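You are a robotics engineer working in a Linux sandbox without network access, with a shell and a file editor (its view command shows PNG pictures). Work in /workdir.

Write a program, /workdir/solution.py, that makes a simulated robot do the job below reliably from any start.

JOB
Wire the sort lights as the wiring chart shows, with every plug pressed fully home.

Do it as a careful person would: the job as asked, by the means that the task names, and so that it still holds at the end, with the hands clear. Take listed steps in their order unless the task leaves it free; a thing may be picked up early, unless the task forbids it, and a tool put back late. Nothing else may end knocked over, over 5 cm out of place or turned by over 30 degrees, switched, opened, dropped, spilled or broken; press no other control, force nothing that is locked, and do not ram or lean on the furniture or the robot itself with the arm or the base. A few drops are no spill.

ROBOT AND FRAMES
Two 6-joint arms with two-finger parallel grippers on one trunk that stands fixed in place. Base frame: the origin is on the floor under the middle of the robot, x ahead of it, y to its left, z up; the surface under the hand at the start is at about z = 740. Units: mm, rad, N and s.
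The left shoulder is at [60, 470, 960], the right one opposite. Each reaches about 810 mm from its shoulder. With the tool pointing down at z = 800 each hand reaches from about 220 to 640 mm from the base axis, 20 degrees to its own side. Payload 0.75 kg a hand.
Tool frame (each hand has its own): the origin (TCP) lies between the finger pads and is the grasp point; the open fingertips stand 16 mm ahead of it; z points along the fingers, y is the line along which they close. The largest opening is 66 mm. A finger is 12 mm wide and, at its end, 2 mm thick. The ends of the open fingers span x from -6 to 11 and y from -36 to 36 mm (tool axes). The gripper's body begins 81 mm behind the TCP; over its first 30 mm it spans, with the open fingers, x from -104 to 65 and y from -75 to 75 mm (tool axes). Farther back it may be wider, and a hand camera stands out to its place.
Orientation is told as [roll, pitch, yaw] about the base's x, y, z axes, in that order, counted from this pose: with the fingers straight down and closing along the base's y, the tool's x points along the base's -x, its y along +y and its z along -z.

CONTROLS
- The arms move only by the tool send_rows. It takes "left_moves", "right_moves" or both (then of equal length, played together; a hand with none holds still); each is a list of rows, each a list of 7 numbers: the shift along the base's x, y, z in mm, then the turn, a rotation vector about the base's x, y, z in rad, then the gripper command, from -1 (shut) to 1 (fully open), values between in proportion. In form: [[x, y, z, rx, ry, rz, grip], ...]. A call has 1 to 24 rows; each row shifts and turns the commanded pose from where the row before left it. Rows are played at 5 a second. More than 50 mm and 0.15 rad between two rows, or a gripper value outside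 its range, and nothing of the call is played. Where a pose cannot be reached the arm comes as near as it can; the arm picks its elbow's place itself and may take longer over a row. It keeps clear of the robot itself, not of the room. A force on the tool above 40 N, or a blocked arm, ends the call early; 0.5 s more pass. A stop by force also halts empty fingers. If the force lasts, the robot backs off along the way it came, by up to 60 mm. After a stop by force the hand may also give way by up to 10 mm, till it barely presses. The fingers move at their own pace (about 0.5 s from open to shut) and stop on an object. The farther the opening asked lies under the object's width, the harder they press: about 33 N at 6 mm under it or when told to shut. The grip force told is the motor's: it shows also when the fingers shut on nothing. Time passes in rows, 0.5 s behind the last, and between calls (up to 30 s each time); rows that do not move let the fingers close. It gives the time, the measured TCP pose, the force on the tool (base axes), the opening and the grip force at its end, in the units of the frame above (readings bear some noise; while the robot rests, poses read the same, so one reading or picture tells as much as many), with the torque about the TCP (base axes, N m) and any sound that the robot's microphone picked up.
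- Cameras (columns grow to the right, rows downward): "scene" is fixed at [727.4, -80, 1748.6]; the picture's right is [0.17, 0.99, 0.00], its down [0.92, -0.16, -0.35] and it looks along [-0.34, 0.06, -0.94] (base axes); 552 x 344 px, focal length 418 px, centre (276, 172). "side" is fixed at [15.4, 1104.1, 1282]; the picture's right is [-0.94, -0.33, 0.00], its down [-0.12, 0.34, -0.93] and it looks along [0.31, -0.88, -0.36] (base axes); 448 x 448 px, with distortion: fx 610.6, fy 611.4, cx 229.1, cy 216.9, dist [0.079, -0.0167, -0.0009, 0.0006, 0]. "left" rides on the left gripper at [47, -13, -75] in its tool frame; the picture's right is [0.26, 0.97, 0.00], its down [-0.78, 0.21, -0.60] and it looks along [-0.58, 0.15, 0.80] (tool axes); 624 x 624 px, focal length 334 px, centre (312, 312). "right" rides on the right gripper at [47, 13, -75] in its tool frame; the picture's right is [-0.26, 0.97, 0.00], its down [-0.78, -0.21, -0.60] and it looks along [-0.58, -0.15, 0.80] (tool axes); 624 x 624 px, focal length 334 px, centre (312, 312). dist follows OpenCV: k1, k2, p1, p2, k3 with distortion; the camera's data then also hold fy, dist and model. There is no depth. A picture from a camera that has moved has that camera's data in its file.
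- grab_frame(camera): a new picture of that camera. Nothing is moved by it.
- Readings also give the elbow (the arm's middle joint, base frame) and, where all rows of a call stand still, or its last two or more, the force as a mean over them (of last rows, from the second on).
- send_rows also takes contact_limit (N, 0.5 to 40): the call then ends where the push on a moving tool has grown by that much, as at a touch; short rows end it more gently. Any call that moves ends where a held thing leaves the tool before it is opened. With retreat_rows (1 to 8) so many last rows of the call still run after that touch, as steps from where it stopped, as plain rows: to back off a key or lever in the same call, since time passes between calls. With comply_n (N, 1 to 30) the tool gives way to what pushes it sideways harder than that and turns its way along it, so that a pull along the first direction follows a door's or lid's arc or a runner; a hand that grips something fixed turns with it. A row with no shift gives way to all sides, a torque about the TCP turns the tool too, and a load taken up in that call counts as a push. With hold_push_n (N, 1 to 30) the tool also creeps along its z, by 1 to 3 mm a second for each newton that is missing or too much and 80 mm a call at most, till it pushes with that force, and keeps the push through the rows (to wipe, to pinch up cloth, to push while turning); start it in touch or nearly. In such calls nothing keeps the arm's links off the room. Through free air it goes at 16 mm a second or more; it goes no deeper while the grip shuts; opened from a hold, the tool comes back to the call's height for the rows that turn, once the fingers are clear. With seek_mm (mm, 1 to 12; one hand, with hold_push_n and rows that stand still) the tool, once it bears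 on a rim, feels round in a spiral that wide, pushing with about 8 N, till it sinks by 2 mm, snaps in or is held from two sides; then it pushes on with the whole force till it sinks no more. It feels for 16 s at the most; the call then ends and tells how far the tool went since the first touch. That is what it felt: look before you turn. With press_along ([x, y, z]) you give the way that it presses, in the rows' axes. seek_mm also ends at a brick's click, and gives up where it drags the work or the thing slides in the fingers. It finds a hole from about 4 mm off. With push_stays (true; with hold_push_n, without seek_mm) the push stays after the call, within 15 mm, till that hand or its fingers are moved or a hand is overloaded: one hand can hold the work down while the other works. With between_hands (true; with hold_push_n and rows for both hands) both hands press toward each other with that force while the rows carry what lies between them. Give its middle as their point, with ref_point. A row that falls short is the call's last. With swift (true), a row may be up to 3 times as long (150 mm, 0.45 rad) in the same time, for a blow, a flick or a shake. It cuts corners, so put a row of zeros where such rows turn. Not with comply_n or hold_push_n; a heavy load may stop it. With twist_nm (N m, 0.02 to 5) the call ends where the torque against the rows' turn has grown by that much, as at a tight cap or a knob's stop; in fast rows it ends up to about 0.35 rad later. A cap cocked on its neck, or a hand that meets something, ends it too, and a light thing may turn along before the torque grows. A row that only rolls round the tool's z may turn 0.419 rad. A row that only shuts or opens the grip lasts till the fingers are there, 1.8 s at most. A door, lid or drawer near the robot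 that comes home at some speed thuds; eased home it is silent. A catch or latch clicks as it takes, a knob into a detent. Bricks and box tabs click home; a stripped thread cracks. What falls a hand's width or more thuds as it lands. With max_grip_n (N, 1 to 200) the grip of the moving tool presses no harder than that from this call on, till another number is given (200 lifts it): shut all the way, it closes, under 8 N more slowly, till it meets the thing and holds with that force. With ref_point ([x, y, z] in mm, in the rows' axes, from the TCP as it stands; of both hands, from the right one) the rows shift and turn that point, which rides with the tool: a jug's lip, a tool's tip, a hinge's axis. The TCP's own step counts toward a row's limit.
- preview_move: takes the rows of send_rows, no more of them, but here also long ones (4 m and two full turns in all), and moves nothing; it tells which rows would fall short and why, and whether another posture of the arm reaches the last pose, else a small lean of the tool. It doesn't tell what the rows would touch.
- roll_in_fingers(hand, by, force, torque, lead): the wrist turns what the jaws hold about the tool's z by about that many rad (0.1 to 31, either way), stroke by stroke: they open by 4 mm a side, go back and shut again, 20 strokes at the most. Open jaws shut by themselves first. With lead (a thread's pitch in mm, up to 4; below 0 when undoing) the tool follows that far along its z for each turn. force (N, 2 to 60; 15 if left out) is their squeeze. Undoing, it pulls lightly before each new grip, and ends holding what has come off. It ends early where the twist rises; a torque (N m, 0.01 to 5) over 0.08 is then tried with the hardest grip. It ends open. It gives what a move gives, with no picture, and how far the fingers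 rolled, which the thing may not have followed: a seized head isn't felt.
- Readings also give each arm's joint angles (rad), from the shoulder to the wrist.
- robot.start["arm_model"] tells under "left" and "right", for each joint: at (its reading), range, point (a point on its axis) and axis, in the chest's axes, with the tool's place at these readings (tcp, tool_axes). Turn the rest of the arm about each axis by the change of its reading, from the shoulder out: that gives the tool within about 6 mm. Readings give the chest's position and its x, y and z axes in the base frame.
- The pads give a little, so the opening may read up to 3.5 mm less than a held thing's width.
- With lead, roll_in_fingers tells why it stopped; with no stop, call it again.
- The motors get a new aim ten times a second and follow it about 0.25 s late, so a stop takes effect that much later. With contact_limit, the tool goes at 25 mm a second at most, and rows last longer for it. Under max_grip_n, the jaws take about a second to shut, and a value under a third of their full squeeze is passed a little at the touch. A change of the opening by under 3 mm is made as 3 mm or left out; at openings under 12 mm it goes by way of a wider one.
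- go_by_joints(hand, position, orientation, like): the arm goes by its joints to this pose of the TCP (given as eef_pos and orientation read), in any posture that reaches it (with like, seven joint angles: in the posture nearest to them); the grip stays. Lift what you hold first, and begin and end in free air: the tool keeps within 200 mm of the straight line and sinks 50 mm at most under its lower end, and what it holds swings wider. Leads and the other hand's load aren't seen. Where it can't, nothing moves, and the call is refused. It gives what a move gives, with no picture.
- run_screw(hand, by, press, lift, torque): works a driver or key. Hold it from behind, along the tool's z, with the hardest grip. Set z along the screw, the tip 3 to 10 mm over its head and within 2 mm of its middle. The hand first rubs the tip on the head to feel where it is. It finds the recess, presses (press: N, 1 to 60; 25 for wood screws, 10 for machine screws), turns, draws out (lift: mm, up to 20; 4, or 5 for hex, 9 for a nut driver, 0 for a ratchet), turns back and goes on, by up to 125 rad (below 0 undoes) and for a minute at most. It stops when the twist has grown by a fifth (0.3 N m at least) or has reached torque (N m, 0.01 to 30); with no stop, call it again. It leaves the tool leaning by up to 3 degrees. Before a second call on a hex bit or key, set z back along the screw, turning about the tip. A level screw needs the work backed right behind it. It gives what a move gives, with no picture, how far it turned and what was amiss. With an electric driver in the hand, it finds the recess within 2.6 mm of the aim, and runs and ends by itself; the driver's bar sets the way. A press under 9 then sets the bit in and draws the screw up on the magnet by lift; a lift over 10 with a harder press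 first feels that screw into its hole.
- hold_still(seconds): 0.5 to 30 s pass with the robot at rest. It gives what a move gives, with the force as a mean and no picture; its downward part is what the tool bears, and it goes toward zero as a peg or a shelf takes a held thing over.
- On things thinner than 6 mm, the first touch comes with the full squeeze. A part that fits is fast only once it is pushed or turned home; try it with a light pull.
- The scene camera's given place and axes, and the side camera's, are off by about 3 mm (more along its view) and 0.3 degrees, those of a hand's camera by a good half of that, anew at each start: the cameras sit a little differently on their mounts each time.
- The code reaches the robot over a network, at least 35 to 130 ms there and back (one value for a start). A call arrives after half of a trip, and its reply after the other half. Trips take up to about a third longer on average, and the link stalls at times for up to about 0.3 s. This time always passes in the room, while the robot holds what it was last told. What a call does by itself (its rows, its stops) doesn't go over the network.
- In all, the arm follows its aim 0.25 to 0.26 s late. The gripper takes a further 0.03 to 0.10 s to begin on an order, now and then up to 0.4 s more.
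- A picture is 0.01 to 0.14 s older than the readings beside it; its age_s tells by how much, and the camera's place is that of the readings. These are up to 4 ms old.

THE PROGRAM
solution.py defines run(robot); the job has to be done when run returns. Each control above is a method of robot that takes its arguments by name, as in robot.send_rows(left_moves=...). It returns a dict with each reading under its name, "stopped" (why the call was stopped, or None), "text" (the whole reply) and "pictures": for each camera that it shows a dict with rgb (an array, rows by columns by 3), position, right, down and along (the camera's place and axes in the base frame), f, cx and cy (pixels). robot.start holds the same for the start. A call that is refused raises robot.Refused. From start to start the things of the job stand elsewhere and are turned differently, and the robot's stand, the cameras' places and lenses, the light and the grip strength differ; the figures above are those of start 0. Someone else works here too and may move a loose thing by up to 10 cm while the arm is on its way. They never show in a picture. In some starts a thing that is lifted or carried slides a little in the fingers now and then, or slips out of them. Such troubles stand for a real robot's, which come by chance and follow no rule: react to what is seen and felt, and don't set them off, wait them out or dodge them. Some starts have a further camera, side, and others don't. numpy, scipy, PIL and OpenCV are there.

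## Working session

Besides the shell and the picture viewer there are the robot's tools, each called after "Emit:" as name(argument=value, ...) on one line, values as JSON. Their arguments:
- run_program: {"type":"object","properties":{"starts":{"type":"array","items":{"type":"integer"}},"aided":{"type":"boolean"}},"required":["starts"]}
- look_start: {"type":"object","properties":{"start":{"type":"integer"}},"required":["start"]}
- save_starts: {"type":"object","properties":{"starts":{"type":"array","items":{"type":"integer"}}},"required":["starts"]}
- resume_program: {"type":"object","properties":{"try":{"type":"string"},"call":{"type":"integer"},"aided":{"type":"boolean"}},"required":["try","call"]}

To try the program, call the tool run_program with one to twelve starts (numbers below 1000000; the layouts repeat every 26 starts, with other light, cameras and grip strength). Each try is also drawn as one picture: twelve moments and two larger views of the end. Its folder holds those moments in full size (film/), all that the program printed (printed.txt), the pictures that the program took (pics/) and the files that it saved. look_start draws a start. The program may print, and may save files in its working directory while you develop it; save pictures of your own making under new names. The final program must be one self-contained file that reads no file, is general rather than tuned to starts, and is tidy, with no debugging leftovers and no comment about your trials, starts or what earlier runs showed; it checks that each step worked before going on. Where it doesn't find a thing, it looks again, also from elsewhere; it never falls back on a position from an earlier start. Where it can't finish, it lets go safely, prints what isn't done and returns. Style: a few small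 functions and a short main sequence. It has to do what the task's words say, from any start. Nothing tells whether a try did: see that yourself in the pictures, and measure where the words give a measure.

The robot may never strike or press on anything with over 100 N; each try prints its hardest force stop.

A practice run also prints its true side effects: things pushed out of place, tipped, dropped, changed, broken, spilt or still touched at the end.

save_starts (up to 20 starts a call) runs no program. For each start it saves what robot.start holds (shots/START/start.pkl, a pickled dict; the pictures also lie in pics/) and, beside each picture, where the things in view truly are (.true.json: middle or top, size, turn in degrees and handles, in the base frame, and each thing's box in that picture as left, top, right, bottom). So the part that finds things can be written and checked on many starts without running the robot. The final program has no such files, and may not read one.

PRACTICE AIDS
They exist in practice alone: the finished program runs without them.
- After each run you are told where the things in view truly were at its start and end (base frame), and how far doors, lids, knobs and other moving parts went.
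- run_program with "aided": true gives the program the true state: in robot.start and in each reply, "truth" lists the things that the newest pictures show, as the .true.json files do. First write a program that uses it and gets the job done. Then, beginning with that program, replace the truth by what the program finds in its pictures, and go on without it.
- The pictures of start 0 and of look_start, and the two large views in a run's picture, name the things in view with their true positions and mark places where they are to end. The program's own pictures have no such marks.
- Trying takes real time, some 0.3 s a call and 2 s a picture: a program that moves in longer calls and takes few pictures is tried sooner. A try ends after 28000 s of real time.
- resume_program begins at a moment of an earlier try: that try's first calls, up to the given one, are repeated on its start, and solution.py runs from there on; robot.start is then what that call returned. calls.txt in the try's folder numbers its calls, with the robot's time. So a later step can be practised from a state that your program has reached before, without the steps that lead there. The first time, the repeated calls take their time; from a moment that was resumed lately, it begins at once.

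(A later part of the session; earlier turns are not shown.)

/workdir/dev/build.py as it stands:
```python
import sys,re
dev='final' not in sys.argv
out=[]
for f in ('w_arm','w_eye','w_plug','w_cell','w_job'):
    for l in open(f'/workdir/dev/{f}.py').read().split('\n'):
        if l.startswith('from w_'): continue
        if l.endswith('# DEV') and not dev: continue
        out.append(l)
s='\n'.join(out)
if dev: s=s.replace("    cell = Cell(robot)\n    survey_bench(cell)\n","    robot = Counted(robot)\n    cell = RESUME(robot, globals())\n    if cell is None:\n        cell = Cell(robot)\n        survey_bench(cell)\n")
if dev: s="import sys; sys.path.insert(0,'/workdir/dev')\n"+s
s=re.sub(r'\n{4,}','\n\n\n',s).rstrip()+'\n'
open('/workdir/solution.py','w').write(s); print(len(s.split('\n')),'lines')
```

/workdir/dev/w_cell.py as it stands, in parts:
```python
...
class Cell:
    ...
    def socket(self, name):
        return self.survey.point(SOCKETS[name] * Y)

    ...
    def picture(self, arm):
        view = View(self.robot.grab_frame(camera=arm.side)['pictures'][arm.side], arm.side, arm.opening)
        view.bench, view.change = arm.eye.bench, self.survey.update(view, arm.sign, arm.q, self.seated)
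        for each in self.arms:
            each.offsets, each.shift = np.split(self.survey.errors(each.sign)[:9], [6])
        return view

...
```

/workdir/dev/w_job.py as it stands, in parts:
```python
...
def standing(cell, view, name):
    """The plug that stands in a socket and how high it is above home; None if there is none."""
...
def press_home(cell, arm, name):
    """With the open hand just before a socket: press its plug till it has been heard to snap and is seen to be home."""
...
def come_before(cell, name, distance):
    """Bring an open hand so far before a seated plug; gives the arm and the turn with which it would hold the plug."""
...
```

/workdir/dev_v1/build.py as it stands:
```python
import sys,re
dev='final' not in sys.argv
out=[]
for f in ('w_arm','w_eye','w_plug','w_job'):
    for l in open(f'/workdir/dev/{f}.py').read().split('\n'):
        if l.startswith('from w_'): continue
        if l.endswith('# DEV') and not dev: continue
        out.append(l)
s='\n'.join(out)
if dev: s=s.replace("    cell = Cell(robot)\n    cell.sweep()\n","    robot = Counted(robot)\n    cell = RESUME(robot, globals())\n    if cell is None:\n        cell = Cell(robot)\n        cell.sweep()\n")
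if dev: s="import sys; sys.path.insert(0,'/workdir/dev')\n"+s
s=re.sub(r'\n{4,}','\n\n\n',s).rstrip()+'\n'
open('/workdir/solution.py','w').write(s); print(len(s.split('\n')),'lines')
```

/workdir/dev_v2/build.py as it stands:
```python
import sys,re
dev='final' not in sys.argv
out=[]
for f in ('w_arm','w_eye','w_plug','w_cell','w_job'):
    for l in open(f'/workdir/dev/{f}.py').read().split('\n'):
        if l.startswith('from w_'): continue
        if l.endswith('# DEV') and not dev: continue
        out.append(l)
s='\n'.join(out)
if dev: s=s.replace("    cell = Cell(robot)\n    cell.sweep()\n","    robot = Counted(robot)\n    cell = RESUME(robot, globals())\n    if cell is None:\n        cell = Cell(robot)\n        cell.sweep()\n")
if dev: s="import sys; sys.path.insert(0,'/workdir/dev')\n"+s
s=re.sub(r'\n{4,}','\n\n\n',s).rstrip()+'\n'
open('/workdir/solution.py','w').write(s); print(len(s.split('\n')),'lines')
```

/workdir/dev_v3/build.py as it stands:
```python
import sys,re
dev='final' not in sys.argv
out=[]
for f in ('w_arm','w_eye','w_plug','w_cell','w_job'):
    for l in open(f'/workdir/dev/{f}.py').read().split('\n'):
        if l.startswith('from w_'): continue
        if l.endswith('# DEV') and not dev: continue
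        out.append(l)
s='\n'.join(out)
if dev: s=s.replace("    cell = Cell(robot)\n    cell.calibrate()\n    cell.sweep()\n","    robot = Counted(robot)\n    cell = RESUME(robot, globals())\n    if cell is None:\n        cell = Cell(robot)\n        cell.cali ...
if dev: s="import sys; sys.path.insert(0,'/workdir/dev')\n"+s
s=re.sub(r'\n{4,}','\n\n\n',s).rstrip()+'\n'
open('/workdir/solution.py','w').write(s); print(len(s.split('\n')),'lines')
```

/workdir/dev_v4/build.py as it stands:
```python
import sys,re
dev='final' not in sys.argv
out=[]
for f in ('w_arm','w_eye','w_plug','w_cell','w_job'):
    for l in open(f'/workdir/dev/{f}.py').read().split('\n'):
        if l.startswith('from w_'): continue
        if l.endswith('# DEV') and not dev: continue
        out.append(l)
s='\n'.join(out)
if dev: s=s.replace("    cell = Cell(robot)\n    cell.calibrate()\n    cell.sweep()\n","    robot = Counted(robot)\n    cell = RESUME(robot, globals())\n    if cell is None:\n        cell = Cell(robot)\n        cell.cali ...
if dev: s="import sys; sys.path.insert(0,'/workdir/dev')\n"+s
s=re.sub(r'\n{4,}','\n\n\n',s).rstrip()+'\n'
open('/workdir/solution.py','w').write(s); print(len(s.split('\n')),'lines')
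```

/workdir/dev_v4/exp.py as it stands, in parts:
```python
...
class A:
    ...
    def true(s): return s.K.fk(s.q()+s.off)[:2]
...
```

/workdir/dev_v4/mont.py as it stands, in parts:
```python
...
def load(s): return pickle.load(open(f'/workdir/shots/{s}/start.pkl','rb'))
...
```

```bash
cd /workdir; sed -n "1030,1145p;1258,1280p" runs/030_start60*/log.txt | grep -av "follow\|KEEP\|CHECK\|  row\|socket\|settle" | cut -c1-170
```

```text
held 0.47 [-0.94 -0.80 1.15] [-0.03 -1.18 -0.39]
  probe [-0.98 1.61 0.00] 6 [-0.43 0.58 -1.84] [-0.210 -0.116 0.297] [-3.8, 2.4, 9.3] False
  probe [-0.98 1.61 0.00] 11 [-0.65 0.91 -2.85] [-0.33 -0.09 0.32] [-3.4, 1.4, 13.5] False
  probe [-0.98 1.61 0.00] 14 [-0.59 0.41 -3.48] [-0.48 -0.06 0.35] [-0.3, 0.7, 17.1] False
  probe [-0.98 1.61 0.00] 17 [-0.55 0.39 -4.11] [-0.84 0.01 0.47] [-3.2, 2.1, 20.4] False
  probe [-0.98 1.61 0.00] 19 [-0.62 0.37 -4.42] [-1.11 0.11 0.58] [-2.2, 2.5, 23.7] False
standing CONTROLLER DC 0.57 1.00 [-0.3 0.7 5.1] [0.45 -0.04 0.47]
jump left [523.7 294.0 854.0] [0.51 0.41 2.13 -2.14 0.53 2.54] [0.004 -0.004 0.005 0.001 0.003 0.004] 923.90
  back 7 [0.83 -0.71 0.98] [-3.4, 1.2, 8.7] 7.60 False
  back 13 [0.69 -0.84 0.06] [-1.2, 0.7, 15.5] 7.60 False
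  back 18 [0.81 -1.11 -0.81] [-1.5, 0.5, 21.4] 7.60 False
  back 22 [0.63 -0.49 -1.67] [-1.7, 0.7, 27.6] 7.60 False
  back 24 [0.55 -0.00 -2.02] [-1.7, -0.5, 30.9] 7.60 False
  back 26 [0.69 -0.09 -2.27] [-1.3, 1.6, 34.1] 7.60 False
  rock [0.0 6.0 0.0] [0.72 0.59 -2.47] [-2.3, -2.2, 32.2] 7.60 False
  rock [-0.0 -6.0 -0.0] [0.30 -1.25 -2.11] [-4.1, 5.3, 32.2] 7.60 False
  rock [6.0 0.0 0.0] [0.67 -0.97 -2.14] [-8.3, 2.3, 28.7] 7.60 False
  rock [-6.0 -0.0 -0.0] [0.24 -0.95 -2.35] [-2.6, 2.6, 36.2] 7.60 False
  rock [0.0 10.0 0.0] [0.60 1.19 -2.46] [-4.1, -5.6, 35.5] 7.20 False
  rock [-0.0 -10.0 -0.0] [0.83 -2.86 -2.17] [-4.7, 8.4, 30.8] 8.00 False
  rock [10.0 0.0 0.0] [2.08 -1.46 -2.29] [-6.8, -1.2, 27.6] 8.00 False
  rock [-10.0 -0.0 -0.0] [1.28 -2.23 -2.24] [3.0, 1.2, 38.4] 8.00 False
standing CONTROLLER DC 0.50 1.00 [-0.60 -0.02 2.82] [1.63 -1.15 0.87]
jump left [524.4 294.3 852.8] [0.49 0.41 2.13 -2.17 0.48 2.52] [-0.001 -0.007 0.006 -0.009 -0.002 0.010] 949.50
  back 7 [0.25 -0.19 1.11] [-1.4, 1.5, 10.2] 7.60 False
  back 13 [0.15 -0.21 0.91] [-1.2, 1.2, 17.0] 7.60 False
  back 18 [-0.18 -0.14 0.49] [-1.1, 0.8, 23.5] 7.60 False
  back 22 [-0.18 -0.16 0.39] [-0.5, 1.8, 26.9] 7.60 False
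  back 24 [-0.44 -0.37 -0.04] [1.3, 0.0, 29.7] 7.60 False
  back 26 [-0.79 -0.35 -0.39] [-1.1, 0.6, 34.1] 7.60 False
  rock [0.0 6.0 0.0] [-0.68 0.62 -0.49] [-1.7, -3.5, 32.5] 7.60 False
  rock [-0.0 -6.0 -0.0] [-1.10 -1.45 -0.24] [-0.4, 5.2, 30.2] 7.60 False
  rock [6.0 0.0 0.0] [-0.88 -0.97 -0.34] [-6.1, 1.2, 30.6] 7.60 False
  rock [-6.0 -0.0 -0.0] [-0.94 -0.80 -0.58] [1.3, 3.4, 36.6] 7.60 False
  rock [0.0 10.0 0.0] [-1.12 1.27 -0.78] [-1.7, -6.7, 32.7] 7.60 False
  rock [-0.0 -10.0 -0.0] [-1.59 -2.20 -0.45] [-1.0, 8.7, 31.3] 7.60 False
  rock [10.0 0.0 0.0] [-1.19 -1.24 -0.66] [-9.5, 1.5, 25.9] 8.00 False
  rock [-10.0 -0.0 -0.0] [-1.66 -1.45 -0.61] [10.0, -0.9, 35.4] 8.00 False
standing CONTROLLER DC 0.51 1.00 [-0.60 0.01 2.63] [2.00 -1.18 0.38]
jump left [525.5 293.1 853.2] [0.49 0.40 2.11 -2.07 0.45 2.40] [-0.002 -0.006 0.007 -0.017 -0.003 0.017] 975.80
TROUBLE in press stopped in row 1 (left hand): the held thing left the tool; the commanded pose is now the measured one
standing CONTROLLER DC 0.58 1.00 [-0.38 0.39 2.94] [1.53 -0.96 -0.27]
jump left [526.2 292.8 853.9] [0.49 0.40 2.09 -2.01 0.44 2.32] [0.002 -0.006 0.004 0.008 0.000 -0.010] 986.10
  back 7 [0.57 -0.77 1.69] [-3.9, 1.5, 9.7] 7.60 False
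  back 13 [0.45 -0.75 1.47] [-1.6, 0.3, 15.5] 7.60 False
  back 18 [0.16 -1.47 0.82] [-1.8, 2.4, 21.6] 7.60 False
  back 22 [-0.26 -1.19 0.41] [-1.7, 0.5, 27.1] 7.60 False
  back 24 [-0.86 -1.03 -0.54] [0.2, 0.5, 31.7] 7.60 False
  back 26 [-0.90 -1.22 -0.57] [-1.2, 1.3, 33.2] 7.60 False
  rock [0.0 6.0 0.0] [-0.69 -0.14 -0.18] [-0.3, -5.4, 28.3] 7.60 False
  rock [-0.0 -6.0 -0.0] [-1.17 -1.79 -0.31] [0.0, 5.7, 32.7] 7.60 False
  rock [6.0 0.0 0.0] [-0.91 -1.51 -0.33] [-1.9, -0.1, 28.4] 7.60 False
  rock [-6.0 -0.0 -0.0] [-1.11 -1.51 -0.43] [10.5, -0.1, 32.6] 7.60 False
  rock [0.0 10.0 0.0] [-0.64 1.11 -0.53] [1.3, -9.8, 28.0] 8.00 False
  rock [-0.0 -10.0 -0.0] [-0.70 -2.82 -0.25] [1.1, 7.5, 29.0] 8.40 False
  rock [10.0 0.0 0.0] [-0.50 -1.58 -0.36] [-4.8, 2.2, 28.7] 8.80 False
  rock [-10.0 -0.0 -0.0] [-1.07 -1.66 -0.46] [7.3, 1.8, 37.0] 8.80 False
standing CONTROLLER DC 0.52 1.00 [-0.61 0.21 2.62] [2.82 -1.37 -0.49]
SEATED CONTROLLER DC 1012.60 PROUD
AGAIN CONTROLLER DC
jump left [504.9 293.4 848.3] [0.54 0.40 2.19 -2.12 0.56 2.53] [-0.001 -0.009 0.004 0.002 -0.007 -0.004] 1084.10
standing CONTROLLER DC 0.50 1.00 [-0.28 0.86 3.86] [-0.61 -0.59 -0.95]
  back 7 [1.35 -0.15 0.35] [-3.1, 2.0, 9.9] 8.40 False
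  back 13 [0.57 0.62 -0.91] [-0.2, 0.4, 14.6] 8.40 False
HEARD heard: snap
  back 18 [-0.04 0.70 -2.88] [2.3, -1.0, 19.8] 8.40 True
  back 22 [-0.28 0.67 -3.10] [2.7, 0.7, 24.6] 8.40 True
  back 24 [-0.19 0.88 -3.42] [1.6, 1.3, 28.0] 8.40 True
  rock [0.0 6.0 0.0] [0.16 0.99 -3.97] [1.3, 0.6, 30.1] 8.40 True
standing CONTROLLER DC 0.56 1.00 [-0.19 0.62 -0.45] [-1.22 -0.13 1.82]
jump left [463.6 382.4 876.2] [0.33 0.15 2.47 0.66 -0.53 -0.40] [-0.000 -0.013 -0.003 0.001 0.010 0.001] 1103.00
```

```bash
cd /workdir; python3 dev/k.py -c 4 -s 400 030_start60 52-53 113-113 102-105 119-120; cat dev/k.py | head -40
```

```text
import os; os.environ.setdefault('OFFLINE','1')
from w_job import *; import glob,sys,pickle
from plot import sheet
def mk(d): p=Plug(d['kind'],d['place'],d['axes'],d['score']); p.ground=d.get('ground',740.); return p
def ld(f):
    tag,d,kw=pickle.load(open(f,'rb')); v=View.__new__(View); v.__dict__.update(d); v.rgb=cv2.imdecode(d['png'],1).astype(np.float32); v.free=cv2.imdecode(d['freepng'],0); v.masks={}
    return tag,v,{k:(mk(x) if isinstance(x,dict) else [mk(y) for y in x] if isinstance(x,list) else x) for k,x in kw.items()}
def draw(v,kw,size=450,crop=None,label=''):
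    im=(255*(v.rgb[:,:,::-1]/255)**.7).astype(np.uint8); x0,y0,w=crop or (0,0,624); k=size/w
    im=cv2.warpAffine(im,np.array([[k,0,-x0*k],[0,k,-y0*k]]),(size,size),flags=cv2.INTER_CUBIC) if k>1 else cv2.resize(im[y0:y0+w,x0:x0+w],(size,size),interpolation=cv2.INTER_AREA)
    T=lambda u:tuple(int(round(a)) for a in (u-[x0,y0])*k)
    for p in kw.get('plugs',[]):
        a,b=v.project(np.array([p.middle(),p.tip()])); cv2.arrowedLine(im,T(a),T(b),(255,255,0),1,tipLength=.3); cv2.putText(im,'%s%.0f'%(p.kind[0],p.score*100),T(b+[3,12]),0,.45,(0,255,255),1)
    for p in kw.get('plugs',[]):
        for u in trace_cord(v,p): cv2.circle(im,T(u),1,(255,0,0),-1)
    for key,c in (('before',(255,0,255)),('plug',(0,255,0))):
        if key in kw:
            p=kw[key]; P,n,r,m=outline(v,p); P=p.at(P)
            for u in v.project(P)+n*(r*v.f/np.linalg.norm(P-v.place,axis=1))[:,None]: cv2.circle(im,T(u),1,c,-1)
    cv2.putText(im,label,(3,15),0,.5,(0,255,255),1); return im
def files(run,sel):
    fs=sorted(glob.glob(f'/workdir/runs/{run}*/keep/*.pkl')); out=[]
    for a in sel:
        num=lambda f:int(os.path.basename(f)[:3])
        if a[0].isalpha(): out+=[f for f in fs if a in os.path.basename(f)]
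        else: lo,hi=map(int,(a.split('-')*2)[:2]); out+=[f for f in fs if lo<=num(f)<=hi]
    return out
if __name__=='__main__':
    a=sys.argv[1:]; cols,size,crop=4,450,None
    while a[0].startswith('-'):
        k=a.pop(0); v=a.pop(0)
        if k=='-c': cols=int(v)
        if k=='-s': size=int(v)
        if k=='-r': crop=list(map(int,v.split(',')))
    ims=[]
    for f in files(a[0],a[1:]):
        tag,v,kw=ld(f); ims.append(draw(v,kw,size,crop,f.split('/')[-3][:3]+'/'+os.path.basename(f)[:-4]))
    sheet(ims,cols)
```

View /workdir/dev/a.png

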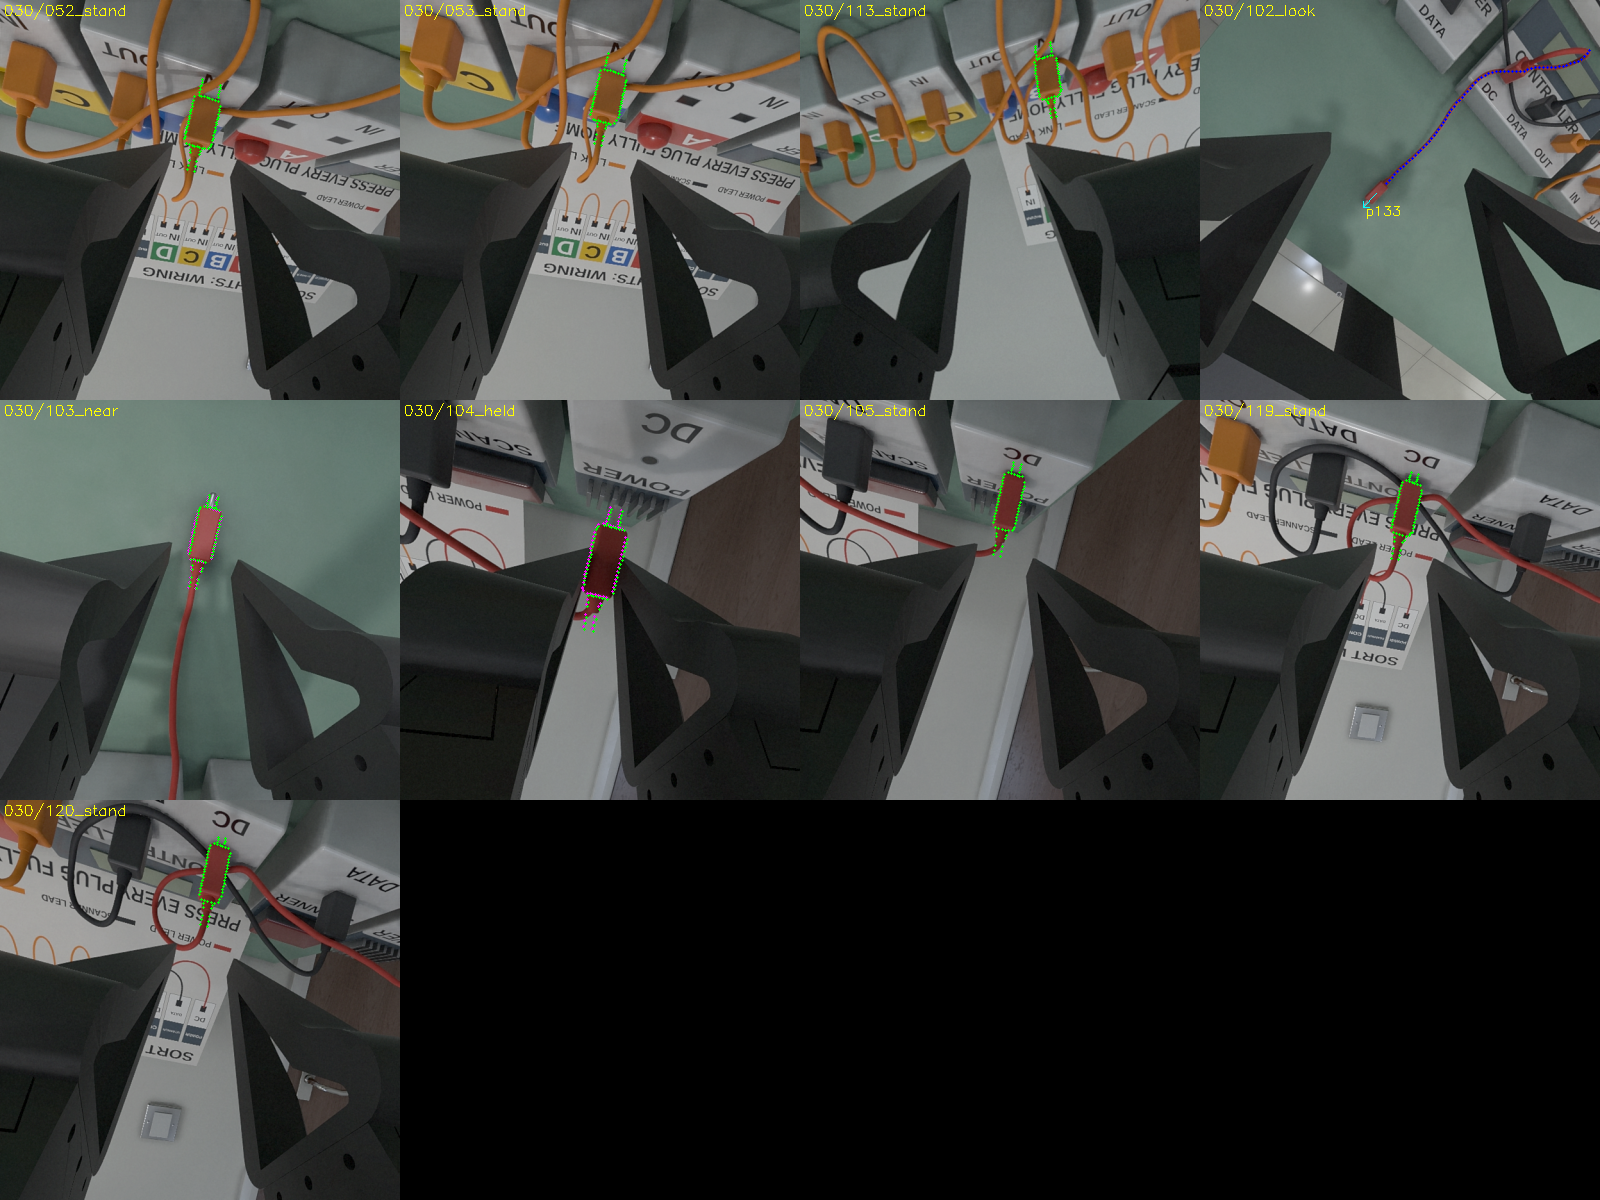

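```bash
cd /workdir; ls runs/030_start60/check | tail -8; cat dev/resume.txt; ls shots | head -3; python3 - <<'E'
import json,glob
f=sorted(glob.glob('/workdir/shots/*/*scene*.true.json')+glob.glob('/workdir/shots/*/*/*scene*.true.json')+glob.glob('/workdir/pics/*scene*.true.json'))[0]
print(f); d=json.load(open(f)); print(json.dumps(d)[:1800])
E
python3 dev/k.py -c 2 -s 700 -r 230,0,300 030_start60 113 53
```

```text
0801_back.pkl
0828_back.pkl
0838_back.pkl
0866_step.pkl
0881_hover.pkl
0897_back.pkl
0907_final.pkl
0928_back.pkl
027_start22 173
0
1
10
/workdir/shots/0/pics/000_scene.true.json
{"time_s": 0.0, "things": [{"name": "power lead", "centre": [345.0, 251.0, 743.0], "corners": [[284.0, 242.0, 742.0], [421.0, 214.0, 746.0], [428.0, 266.0, 746.0], [288.0, 278.0, 742.0]], "top_z": 747.0, "box": [361, 127, 389, 179]}, {"name": "power plug", "centre": [450.0, 263.0, 746.0], "size": [13.0, 13.0, 48.0], "yaw": -98.0, "tilt": 90, "foot_top_z": [740.0, 753.0], "box": [386, 178, 393, 196]}, {"name": "power plug", "centre": [443.0, 211.0, 746.0], "size": [13.0, 13.0, 48.0], "yaw": -98.0, "tilt": 90, "foot_top_z": [740.0, 753.0], "box": [365, 179, 372, 197]}, {"name": "scanner lead", "centre": [327.0, -27.0, 743.0], "corners": [[265.0, -17.0, 742.0], [271.0, -52.0, 742.0], [411.0, -41.0, 746.0], [404.0, 10.0, 746.0]], "top_z": 747.0, "box": [253, 137, 288, 191]}, {"name": "scanner plug", "centre": [425.0, 13.0, 746.0], "size": [18.0, 13.0, 47.0], "yaw": -82.0, "tilt": 90, "foot_top_z": [740.0, 753.0], "box": [285, 185, 295, 203]}, {"name": "scanner plug", "centre": [432.0, -39.0, 746.0], "size": [18.0, 13.0, 47.0], "yaw": -82.0, "tilt": 90, "foot_top_z": [740.0, 753.0], "box": [265, 191, 275, 209]}, {"name": "link lead", "centre": [302.0, 339.0, 743.0], "corners": [[238.0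, 329.0, 742.0], [380.0, 304.0, 747.0], [386.0, 356.0, 747.0], [242.0, 369.0, 742.0]], "top_z": 747.0, "box": [389, 106, 418, 158]}, {"name": "link plug", "centre": [408.0, 353.0, 747.0], "size": [17.0, 14.0, 49.0], "yaw": -96.0, "tilt": 90, "foot_top_z": [740.0, 754.0], "box": [415, 157, 424, 176]}, {"name": "link plug", "centre": [403.0, 302.0, 747.0], "size": [17.0, 14.0, 49.0], "yaw": -96.0, "tilt": 90, "foot_top_z": [740.0, 754.0], "box": [395, 158, 404, 177]}, {"name": "link lead", "centre": [323.0, 94.0, 743.0], "corners": [[256.0, 104.0, 742.0], [265.0, 66.0, 742.0], [408.0, 84.0, 747.0]
```

View /workdir/dev/a.png

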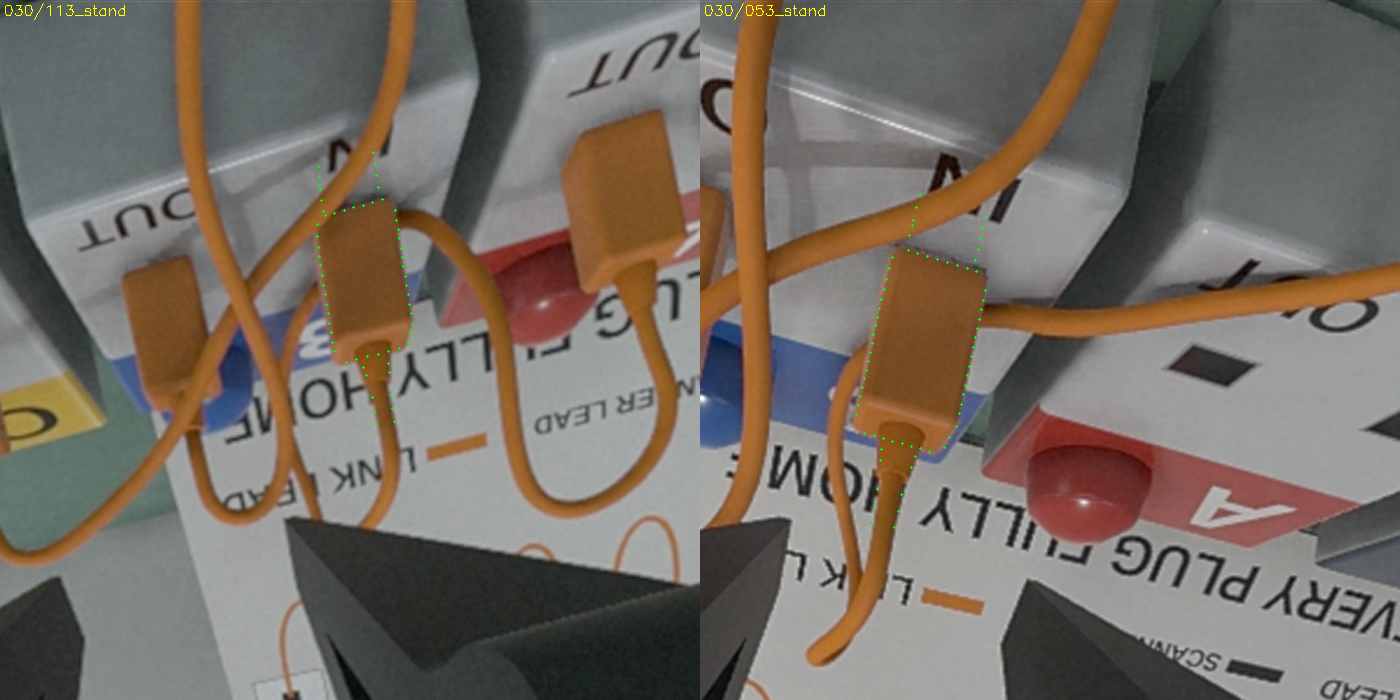

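```bash
cd /workdir; echo "030_start60 907" > dev/resume.txt; cat > dev/after.py <<'E'
def truth(tag):
    r=cell.robot.grab_frame(camera=cell.busy[0].side)
    t=r.get('truth')
    things=t['things'] if isinstance(t,dict) and 'things' in t else t
    if isinstance(things,dict): things=[x for v in things.values() for x in (v if isinstance(v,list) else v.get('things',[]))]
    for x in things:
        if 'plug' in x['name']: LOG('TRUTH',tag,x['name'],x['centre'],x.get('tilt'),x.get('yaw'),x.get('foot_top_z'))
arm,_=come_before(cell,'B IN',100); LOG('socket at',cell.socket('B IN'))
standing(cell,cell.picture(arm),'B IN'); truth('before')
arm,_=come_before(cell,'B IN',50)
standing(cell,cell.picture(arm),'B IN'); truth('before2')
arm.snapped=True
press_home(cell,arm,'B IN'); truth('after')
arm,_=come_before(cell,'B IN',100)
standing(cell,cell.picture(arm),'B IN'); truth('after2')
END=1
E
python3 dev/build.py
```

```text
1492 lines
```

Emit:
resume_program(try="030_start60", call=907, aided=true)

```text
start 60: the program ran to its end; ended at 1083 s after 29 calls; force stops 0; side effects: none; picture: runs/031_start60/film.png
truly, at the start (base frame, mm): power lead middle [347.0, 355.0, 744.0]; power plug middle [442.0, 318.0, 746.0], turned -126.0 degrees; power plug middle [420.0, 276.0, 746.0], turned -126.0 degrees; scanner lead middle [333.0, 97.0, 743.0]; scanner plug middle [436.0, 119.0, 746.0], turned -92.0 degrees; scanner plug middle [434.0, 67.0, 746.0], turned -92.0 degrees; link lead middle [366.0, 425.0, 745.0]; link plug middle [467.0, 462.0, 747.0], turned -83.0 degrees; link plug middle [473.0, 411.0, 747.0], turned -83.0 degrees; link lead middle [346.0, 178.0, 743.0]; link plug middle [446.0, 218.0, 747.0], turned -82.0 degrees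; link plug middle [453.0, 166.0, 747.0], turned -82.0 degrees; link lead middle [343.0, -7.0, 743.0]; link plug middle [448.0, 17.0, 747.0], turned -91.0 degrees; link plug middle [447.0, -35.0, 747.0], turned -91.0 degrees; link lead middle [300.0, -93.0, 743.0]
truly, at the end (base frame, mm): power lead middle [561.0, 340.0, 815.0]; power plug middle [555.0, 470.0, 796.0], turned -82.0 degrees; power plug middle [554.0, 292.0, 801.0], turned -2.0 degrees; scanner lead middle [562.0, 275.0, 811.0]; scanner plug middle [555.0, 242.0, 797.0], turned 91.0 degrees; scanner plug middle [556.0, 380.0, 797.0], turned -91.0 degrees; link lead middle [534.0, 131.0, 793.0]; link plug middle [555.0, 122.0, 794.0], turned 90.0 degrees; link plug middle [555.0, 192.0, 794.0], turned -90.0 degrees; link lead middle [573.0, 32.0, 824.0]; link plug middle [555.0, 24.0, 794.0], turned 90.0 degrees; link plug middle [555.0, 78.0, 794.0], turned -90.0 degrees; link lead middle [534.0, -10.0, 803.0]; link plug middle [555.0, -74.0, 794.0], turned 90.0 degrees; link plug middle [555.0, -20.0, 794.0], turned 90.0 degrees; link lead middle [539.0, -127.0, 798.0]
```

```bash
cd /workdir; grep -a "TRUTH\|standing\|socket at\|back \|rock" runs/031_start60/log.txt | cut -c1-150; cat runs/031_start60/printed.txt | tail
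```

```text
socket at [552.7 24.0 781.6]
standing B IN 0.70 1.00 [-0.20 0.77 0.93] [0.28 -0.17 -2.16]
TRUTH before power plug [555.0, 470.0, 796.0] 1 -82.00 [773.0, 820.0]
TRUTH before power plug [554.0, 292.0, 801.0] 3 -2.00 [777.0, 825.0]
TRUTH before scanner plug [555.0, 242.0, 797.0] 0 91.00 [773.0, 820.0]
TRUTH before scanner plug [556.0, 380.0, 797.0] 2 -91.00 [773.0, 820.0]
TRUTH before link plug [555.0, 122.0, 794.0] 0 90.00 [769.0, 819.0]
TRUTH before link plug [555.0, 192.0, 794.0] 0 -90.00 [769.0, 818.0]
TRUTH before link plug [554.0, 23.0, 795.0] 3 90.00 [770.0, 820.0]
TRUTH before link plug [555.0, 78.0, 794.0] 0 -90.00 [769.0, 818.0]
TRUTH before link plug [555.0, -74.0, 794.0] 1 90.00 [769.0, 818.0]
TRUTH before link plug [555.0, -20.0, 794.0] 0 90.00 [769.0, 818.0]
standing B IN 0.58 1.00 [-0.45 0.16 0.90] [1.19 -0.59 -2.96]
TRUTH before2 power plug [555.0, 470.0, 796.0] 1 -82.00 [773.0, 820.0]
TRUTH before2 power plug [554.0, 292.0, 801.0] 3 -2.00 [777.0, 825.0]
TRUTH before2 scanner plug [555.0, 242.0, 797.0] 0 91.00 [773.0, 820.0]
TRUTH before2 scanner plug [556.0, 380.0, 797.0] 2 -91.00 [773.0, 820.0]
TRUTH before2 link plug [555.0, 122.0, 794.0] 0 90.00 [769.0, 819.0]
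TRUTH before2 link plug [555.0, 192.0, 794.0] 0 -90.00 [769.0, 818.0]
TRUTH before2 link plug [554.0, 23.0, 795.0] 3 90.00 [770.0, 820.0]
TRUTH before2 link plug [555.0, 78.0, 794.0] 0 -90.00 [769.0, 818.0]
TRUTH before2 link plug [555.0, -74.0, 794.0] 1 90.00 [769.0, 818.0]
TRUTH before2 link plug [555.0, -20.0, 794.0] 0 90.00 [769.0, 818.0]
standing B IN 0.59 1.00 [-0.47 0.24 0.86] [1.05 -0.81 -2.82]
CHECK 916 back 1064.60
  back 7 [1.38 -0.91 0.54] [-5.4, 8.1, 14.8] 8.40 True
  back 13 [2.13 -1.17 0.08] [-1.3, 2.3, 19.3] 8.40 True
  back 18 [2.55 -0.64 -1.11] [-0.7, 1.3, 26.5] 8.40 True
  back 22 [2.81 -0.23 -1.55] [1.6, -2.2, 30.5] 8.40 True
  back 24 [3.13 0.08 -1.75] [1.0, 0.2, 32.2] 8.40 True
  rock [0.0 6.0 0.0] [3.27 0.35 -1.80] [1.1, -2.3, 31.0] 8.40 True
standing B IN 0.57 1.00 [-0.77 0.20 -1.09] [0.98 -1.59 -1.06]
TRUTH after power plug [555.0, 470.0, 796.0] 1 -82.00 [773.0, 820.0]
TRUTH after power plug [554.0, 292.0, 801.0] 3 -2.00 [777.0, 825.0]
TRUTH after scanner plug [555.0, 242.0, 797.0] 0 91.00 [773.0, 820.0]
TRUTH after scanner plug [556.0, 380.0, 797.0] 2 -91.00 [773.0, 820.0]
TRUTH after link plug [555.0, 122.0, 794.0] 0 90.00 [769.0, 819.0]
TRUTH after link plug [555.0, 192.0, 794.0] 0 -90.00 [769.0, 818.0]
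TRUTH after link plug [555.0, 24.0, 794.0] 2 90.00 [769.0, 819.0]
TRUTH after link plug [555.0, 78.0, 794.0] 0 -90.00 [769.0, 818.0]
TRUTH after link plug [555.0, -74.0, 794.0] 1 90.00 [769.0, 818.0]
TRUTH after link plug [555.0, -20.0, 794.0] 0 90.00 [769.0, 818.0]
standing B IN 0.65 1.00 [-0.150 0.183 -0.020] [-0.19 -0.27 -1.25]
TRUTH after2 power plug [555.0, 470.0, 796.0] 1 -82.00 [773.0, 820.0]
TRUTH after2 power plug [554.0, 292.0, 801.0] 3 -2.00 [777.0, 825.0]
TRUTH after2 scanner plug [555.0, 242.0, 797.0] 0 91.00 [773.0, 820.0]
TRUTH after2 scanner plug [556.0, 380.0, 797.0] 2 -91.00 [773.0, 820.0]
TRUTH after2 link plug [555.0, 122.0, 794.0] 0 90.00 [769.0, 819.0]
TRUTH after2 link plug [555.0, 192.0, 794.0] 0 -90.00 [769.0, 818.0]
TRUTH after2 link plug [555.0, 24.0, 794.0] 2 90.00 [769.0, 819.0]
TRUTH after2 link plug [555.0, 78.0, 794.0] 0 -90.00 [769.0, 818.0]
TRUTH after2 link plug [555.0, -74.0, 794.0] 1 90.00 [769.0, 818.0]
TRUTH after2 link plug [555.0, -20.0, 794.0] 0 90.00 [769.0, 818.0]
```

```bash
cd /workdir; rm dev/after.py; cat > dev/st7.py <<'E'
import glob,re,sys,numpy as np
K=lambda n:'scanner' if 'DATA' in n else 'power' if 'DC' in n else 'link'
rows=[];post=[]
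for r in sorted(sum([glob.glob(f'/workdir/runs/{a}*') for a in sys.argv[1:]],[])):
    fin=False;seen=set();last={}
    for l in open(r+'/log.txt',errors='ignore'):
        if l.startswith('CHECK') and 'final' in l: fin=True;seen=set()
        if l.startswith('CHECK') and 'step' in l: fin=False
        m=re.match(r'standing (\w+ \w+) (\S+) (\S+) \[(.*?)\] \[(.*?)\]',l)
        if m:
            v=[float(x) for x in m[4].split()]; t=[float(x) for x in m[5].split()]
            if fin and m[1] not in seen:
                seen.add(m[1]); rows.append((r[-11:],m[1],K(m[1]),float(m[2]),v[2],np.hypot(t[1],t[2]),last.get(m[1],np.nan)))
            last[m[1]]=v[2]
for k in('link','scanner','power'):
    g=np.array([x[4] for x in rows if x[2]==k]); p=np.array([x[6] for x in rows if x[2]==k])
    print(k,len(g),'final pct',np.percentile(g,[2,10,25,50,75,90,98]).round(2),'>0.4',(g>.4).mean().round(2),'>0.6',(g>.6).mean().round(2),'after press',np.nanpercentile(p,[2,10,25,50,75,90,98]).round(2))
for x in rows:
    if x[4]>0.45: print(*x[:2],*np.round(x[3:],2))
E
python3 dev/st7.py 030 027
```

```text
link 200 final pct [-0.72 -0.36 -0.24  0.06  0.6   1.15  2.32] >0.4 0.34 >0.6 0.25 after press [-1.29 -0.91 -0.48 -0.29 -0.11  0.04  0.3 ]
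scanner 40 final pct [-1.36 -0.89 -0.17  0.14  1.1   2.25  3.55] >0.4 0.42 >0.6 0.38 after press [-1.9  -1.52 -1.35 -1.08 -0.72  0.43  0.9 ]
power 40 final pct [-0.28 -0.19 -0.09  0.5   0.95  3.34 11.16] >0.4 0.6 >0.6 0.42 after press [-0.64 -0.5  -0.32 -0.16  0.27  0.75  2.95]
027_start17 BUZZER IN 0.63 1.7 1.05 -0.28
027_start17 D OUT 0.78 0.58 1.66 -0.1
027_start17 D IN 0.73 1.12 1.34 -0.38
027_start17 C OUT 0.75 1.72 2.91 -1.42
027_start17 C IN 0.65 0.97 1.35 -0.45
027_start17 B OUT 0.8 0.6 2.02 0.04
027_start17 B IN 0.73 0.6 0.84 -0.4
027_start17 CONTROLLER DATA 0.78 0.92 4.1 -1.0
027_start17 CONTROLLER DC 0.74 1.06 1.55 0.09
027_start17 SCANNER DATA 0.66 2.24 2.81 -0.18
027_start18 BUZZER IN 0.66 0.6 1.49 -1.3
027_start18 D IN 0.74 0.8 1.33 -0.63
027_start18 C OUT 0.74 0.92 2.38 -0.32
027_start18 B OUT 0.68 0.57 2.16 -0.08
027_start18 B IN 0.75 0.58 1.44 0.21
027_start18 A OUT 0.79 1.0 1.97 -0.94
027_start18 A IN 0.81 0.71 1.52 -0.2
027_start18 CONTROLLER OUT 0.76 0.75 1.65 -0.88
027_start18 CONTROLLER DC 0.75 0.63 0.96 -0.54
027_start18 SCANNER DATA 0.64 2.36 3.87 -1.36
027_start18 POWER DC 0.59 12.1 2.22 0.87
027_start19 BUZZER IN 0.72 0.57 1.72 -0.36
027_start19 D OUT 0.8 0.54 1.01 0.01
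027_start19 C OUT 0.76 0.81 1.59 -0.3
027_start19 B OUT 0.6 0.55 2.51 -0.32
027_start19 B IN 0.78 1.04 1.53 -0.12
027_start19 A OUT 0.71 1.52 2.21 -0.24
027_start19 A IN 0.72 1.46 1.88 0.11
027_start19 CONTROLLER OUT 0.5 3.52 3.07 0.06
027_start19 CONTROLLER DATA 0.79 0.58 2.08 -0.16
027_start19 CONTROLLER DC 0.6 0.92 1.69 0.74
027_start19 SCANNER DATA 0.49 1.62 4.31 0.99
027_start19 POWER DC 0.81 3.31 2.85 0.37
027_start20 BUZZER IN 0.66 0.68 1.57 0.04
027_start20 D IN 0.75 0.55 1.09 -0.13
027_start20 C OUT 0.78 1.01 3.23 -0.18
027_start20 B IN 0.73 0.92 2.11 -0.55
027_start20 CONTROLLER DATA 0.86 0.91 2.54 0.43
027_start20 CONTROLLER DC 0.68 0.6 0.83 -0.66
027_start20 SCANNER DATA 0.49 0.96 2.99 0.87
027_start20 POWER DC 0.81 0.5 2.11 -0.63
027_start21 BUZZER IN 0.66 1.2 0.64 -0.18
027_start21 D OUT 0.76 1.09 0.34 -0.12
027_start21 D IN 0.68 1.17 0.28 -1.0
027_start21 C OUT 0.74 0.62 2.74 -0.19
027_start21 B IN 0.5 0.82 1.21 -0.91
027_start21 A OUT 0.74 0.76 1.65 -0.25
027_start21 A IN 0.81 0.8 2.07 -1.24
027_start21 CONTROLLER OUT 0.56 1.46 2.99 -1.2
027_start21 CONTROLLER DATA 0.81 0.49 2.22 -1.33
027_start21 CONTROLLER DC 0.81 0.59 1.96 -0.13
027_start21 SCANNER DATA 0.52 2.17 5.0 -1.57
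027_start21 POWER DC 0.73 0.61 1.68 -0.01
027_start22 D IN 0.64 0.58 1.07 1.69
027_start22 C OUT 0.61 4.26 3.92 3.0
027_start22 A OUT 0.57 1.57 0.63 -0.16
027_start22 A IN 0.66 2.32 1.6 0.25
027_start22 CONTROLLER OUT 0.6 4.15 1.69 -1.16
027_start22 CONTROLLER DATA 0.73 3.08 1.08 0.35
027_start22 CONTROLLER DC 0.66 4.69 1.54 0.56
027_start22 SCANNER DATA 0.54 5.2 2.9 -1.45
027_start22 POWER DC 0.72 10.9 2.63 0.96
027_start23 BUZZER IN 0.7 1.13 2.63 0.19
027_start23 D OUT 0.76 0.69 2.35 0.17
027_start23 D IN 0.74 0.81 2.06 0.24
027_start23 C OUT 0.6 1.42 2.02 0.19
027_start23 C IN 0.78 1.15 1.38 -0.32
027_start23 B OUT 0.85 1.18 1.16 -0.05
027_start23 B IN 0.61 2.22 1.48 -1.09
027_start23 CONTROLLER OUT 0.67 0.82 1.89 0.12
027_start23 SCANNER DATA 0.55 1.99 4.02 -1.06
027_start23 POWER DC 0.71 2.12 1.71 -0.37
027_start24 BUZZER IN 0.68 0.46 1.51 0.04
027_start24 D IN 0.73 0.59 1.32 -0.57
027_start24 A OUT 0.66 1.41 3.35 -0.33
027_start24 A IN 0.78 1.25 1.76 -0.97
027_start24 CONTROLLER OUT 0.58 2.24 5.0 -0.47
027_start24 CONTROLLER DATA 0.78 0.73 1.85 -1.76
027_start24 CONTROLLER DC 0.7 0.72 1.1 0.31
027_start24 SCANNER DATA 0.64 1.53 1.77 -0.77
027_start24 POWER DC 0.64 0.78 3.8 0.03
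027_start33 BUZZER IN 0.7 1.15 1.73 -0.12
027_start33 D OUT 0.77 0.5 2.14 -0.01
027_start33 D IN 0.74 0.76 1.02 -0.16
027_start33 C OUT 0.77 1.07 2.08 -0.39
027_start33 C IN 0.77 0.92 2.0 -0.07
027_start33 B OUT 0.81 0.76 1.31 -0.28
027_start33 B IN 0.69 2.54 3.74 2.17
027_start33 A OUT 0.7 1.62 1.67 0.35
027_start33 A IN 0.82 0.84 1.91 0.3
027_start33 CONTROLLER OUT 0.73 0.61 1.13 -0.19
027_start33 SCANNER DATA 0.62 2.73 4.32 -0.78
027_start33 POWER DC 0.7 0.51 1.6 0.28
027_start51 B IN 0.75 0.79 0.98 -0.34
027_start51 A OUT 0.66 0.51 2.72 -0.09
027_start51 CONTROLLER DATA 0.78 0.71 2.07 -1.34
027_start51 CONTROLLER DC 0.66 1.03 1.49 -0.61
027_start51 SCANNER DATA 0.52 2.03 3.8 -0.97
027_start51 POWER DC 0.69 1.74 2.75 0.27
030_start57 CONTROLLER DC 0.41 2.84 1.79 4.1
030_start58 POWER DC 0.56 0.62 0.84 -0.12
030_start60 B IN 0.52 0.54 2.8 -0.15
030_start60 CONTROLLER DC 0.53 3.6 0.67 2.62
030_start61 POWER DC 0.61 0.71 1.21 0.33
```

```bash
cd /workdir; python3 dev/st7.py 030 | head -3; sed -i 's/x\[4\]>0.45/x[4]>0.2/' dev/st7.py; python3 dev/st7.py 030 | tail -n +4
```

```text
link 100 final pct [-0.5  -0.39 -0.29 -0.21 -0.08  0.06  0.35] >0.4 0.02 >0.6 0.0 after press [-1.2  -0.76 -0.52 -0.32 -0.16 -0.06  0.19]
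scanner 20 final pct [-1.84 -1.   -0.8  -0.15 -0.03  0.11  0.24] >0.4 0.0 >0.6 0.0 after press [-2.11 -1.52 -1.36 -1.14 -0.88  0.1   0.6 ]
power 20 final pct [-0.31 -0.23 -0.16 -0.06  0.2   0.92  3.31] >0.4 0.25 >0.6 0.2 after press [-0.49 -0.44 -0.3  -0.23 -0.02  0.56  3.54]
030_start52 POWER DC 0.61 0.45 1.35 0.2
030_start57 CONTROLLER DC 0.41 2.84 1.79 4.1
030_start58 POWER DC 0.56 0.62 0.84 -0.12
030_start60 B IN 0.52 0.54 2.8 -0.15
030_start60 A IN 0.68 0.42 0.5 0.19
030_start60 CONTROLLER OUT 0.63 0.35 0.76 0.24
030_start60 CONTROLLER DATA 0.62 0.31 0.78 -1.34
030_start60 CONTROLLER DC 0.53 3.6 0.67 2.62
030_start61 POWER DC 0.61 0.71 1.21 0.33
```

```bash
cd /workdir; grep -a "TROUBLE\|ANEW\|AGAIN\|SEATED\|LAY DOWN" runs/030_start56/log.txt | cut -c1-170; for s in 52 53 54; do echo == $s;  grep -a -B3 "not arrived" runs/030_start$s/log.txt | cut -c1-170; done
```

```text
SEATED C IN 110.30
SEATED B OUT 158.80
SEATED C OUT 234.10
TROUBLE holding this hand cannot bring the plug to its socket as it holds it 12.80
LAY DOWN [364.0 -136.2 747.0] [-145.0 -0.0 0.0] [-145.0 25.0 147.0] 16 2.04
TROUBLE this hand cannot bring the plug to its socket as it holds it
TROUBLE holding this hand cannot bring the plug to its socket as it holds it 12.80
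LAY DOWN [366.3 -144.4 747.0] [180.0 -0.0 0.0] [180.0 25.0 33.0] 6 1.16
TROUBLE this hand cannot bring the plug to its socket as it holds it
TROUBLE holding this hand cannot bring the plug to its socket as it holds it 12.90
LAY DOWN [363.7 -136.4 747.0] [-145.0 -0.0 0.0] [-145.0 25.0 147.0] 20 1.94
TROUBLE this hand cannot bring the plug to its socket as it holds it
TROUBLE holding this hand cannot bring the plug to its socket as it holds it 12.80
LAY DOWN [366.1 -144.5 747.0] [180.0 -0.0 0.0] [180.0 25.0 33.0] 2 0.85
TROUBLE this hand cannot bring the plug to its socket as it holds it
TROUBLE holding this hand cannot bring the plug to its socket as it holds it 12.80
LAY DOWN [363.5 -136.6 747.0] [-145.0 -0.0 0.0] [-145.0 25.0 147.0] 18 1.58
TROUBLE this hand cannot bring the plug to its socket as it holds it
TROUBLE holding this hand cannot bring the plug to its socket as it holds it 12.80
LAY DOWN [366.0 -174.6 747.0] [180.0 -0.0 0.0] [180.0 25.0 33.0] 8 1.17
TROUBLE this hand cannot bring the plug to its socket as it holds it
TROUBLE holding the plug sits badly in the fingers 12.80
LAY DOWN [363.5 -136.6 747.0] [-145.0 -0.0 0.0] [-145.0 35.0 155.0] 44 3.03
TROUBLE the plug sits badly in the fingers
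ANEW C OUT
SEATED C OUT 521.80
SEATED D IN 578.10
SEATED D OUT 640.50
SEATED BUZZER IN 692.30
TROUBLE holding stopped in row 3 (left hand): the held thing left the tool; the commanded pose is now the measured one 0.00
TROUBLE stopped in row 3 (left hand): the held thing left the tool; the commanded pose is now the measured one
SEATED B IN 788.60
SEATED A OUT 839.90
SEATED A IN 904.20
TROUBLE the other end of the lead in A IN is not found
ANEW A IN
SEATED A IN 1004.70
SEATED CONTROLLER OUT 1064.30
SEATED CONTROLLER DATA 1140.00
TROUBLE holding this hand cannot bring the plug to its socket as it holds it 11.90
LAY DOWN [366.2 222.0 747.0] [180.0 -0.0 0.0] [180.0 25.0 33.0] 4 2.16
TROUBLE this hand cannot bring the plug to its socket as it holds it
SEATED SCANNER DATA 1230.00
SEATED CONTROLLER DC 1299.70
SEATED POWER DC 1358.60
== 52
KEEP 36 near
near 0.83 [362.7 -242.2 747.8] [-169.8 2.1 0.8] was [362.7 -242.4 748.2] [-170.2 2.9 -3.6]
follow right 3 [386.2 -237.9 774.3] [0.53 0.86 1.33 0.18 1.52 0.26] [-0.002 -0.027 -0.002 -0.002 -0.003 0.008] 304.90
TROUBLE the arm has not arrived
== 53
held 0.44 [-1.14 0.14 2.58] [0.74 -0.04 0.73]
follow left 3 [496.2 140.7 821.3] [0.95 0.87 1.78 1.04 -1.17 -0.43] [0.002 -0.015 -0.000 -0.006 0.001 0.001] 758.30
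follow left 5 [496.2 140.7 815.3] [0.95 0.89 1.77 1.04 -1.17 -0.43] [0.006 -0.015 -0.008 -0.008 -0.007 -0.008] 759.80
TROUBLE holding the arm has not arrived 16.70
--
jump left [383.6 15.3 833.4] [0.91 0.59 1.58 0.25 0.52 -1.53] [-0.001 -0.001 0.005 -0.007 -0.000 0.006] 765.10
jump left [335.7 -39.8 809.4] [1.11 0.96 0.87 -0.14 1.28 -1.99] [0.000 -0.001 0.010 -0.001 -0.006 0.004] 766.80
follow left 5 [335.7 -39.8 764.4] [1.11 1.03 0.89 -0.14 1.20 -1.98] [0.000 -0.010 0.000 -0.002 0.006 -0.002] 768.40
TROUBLE the arm has not arrived
== 54
  row 34 74 1.09 [-0.14 0.59 0.21] [-0.005 0.146 0.072]
KEEP 75 miss
follow right 3 [547.9 -23.2 825.7] [0.97 1.01 1.13 -1.52 0.87 2.02] [-0.002 0.018 -0.003 -0.000 -0.011 0.012] 638.70
TROUBLE holding the arm has not arrived 16.00
--
jump right [538.7 -25.0 874.0] [0.98 0.88 1.19 -1.44 0.87 1.92] [-0.001 0.007 0.001 0.005 -0.000 -0.001] 639.90
follow right 13 [403.6 -116.0 802.8] [0.70 0.90 1.05 0.22 1.54 0.68] [0.003 -0.001 -0.001 -0.005 0.001 -0.000] 644.00
follow right 5 [403.6 -116.0 757.8] [0.70 0.98 1.05 0.23 1.46 0.66] [-0.001 0.002 -0.003 -0.000 0.009 -0.008] 645.60
TROUBLE the arm has not arrived
```

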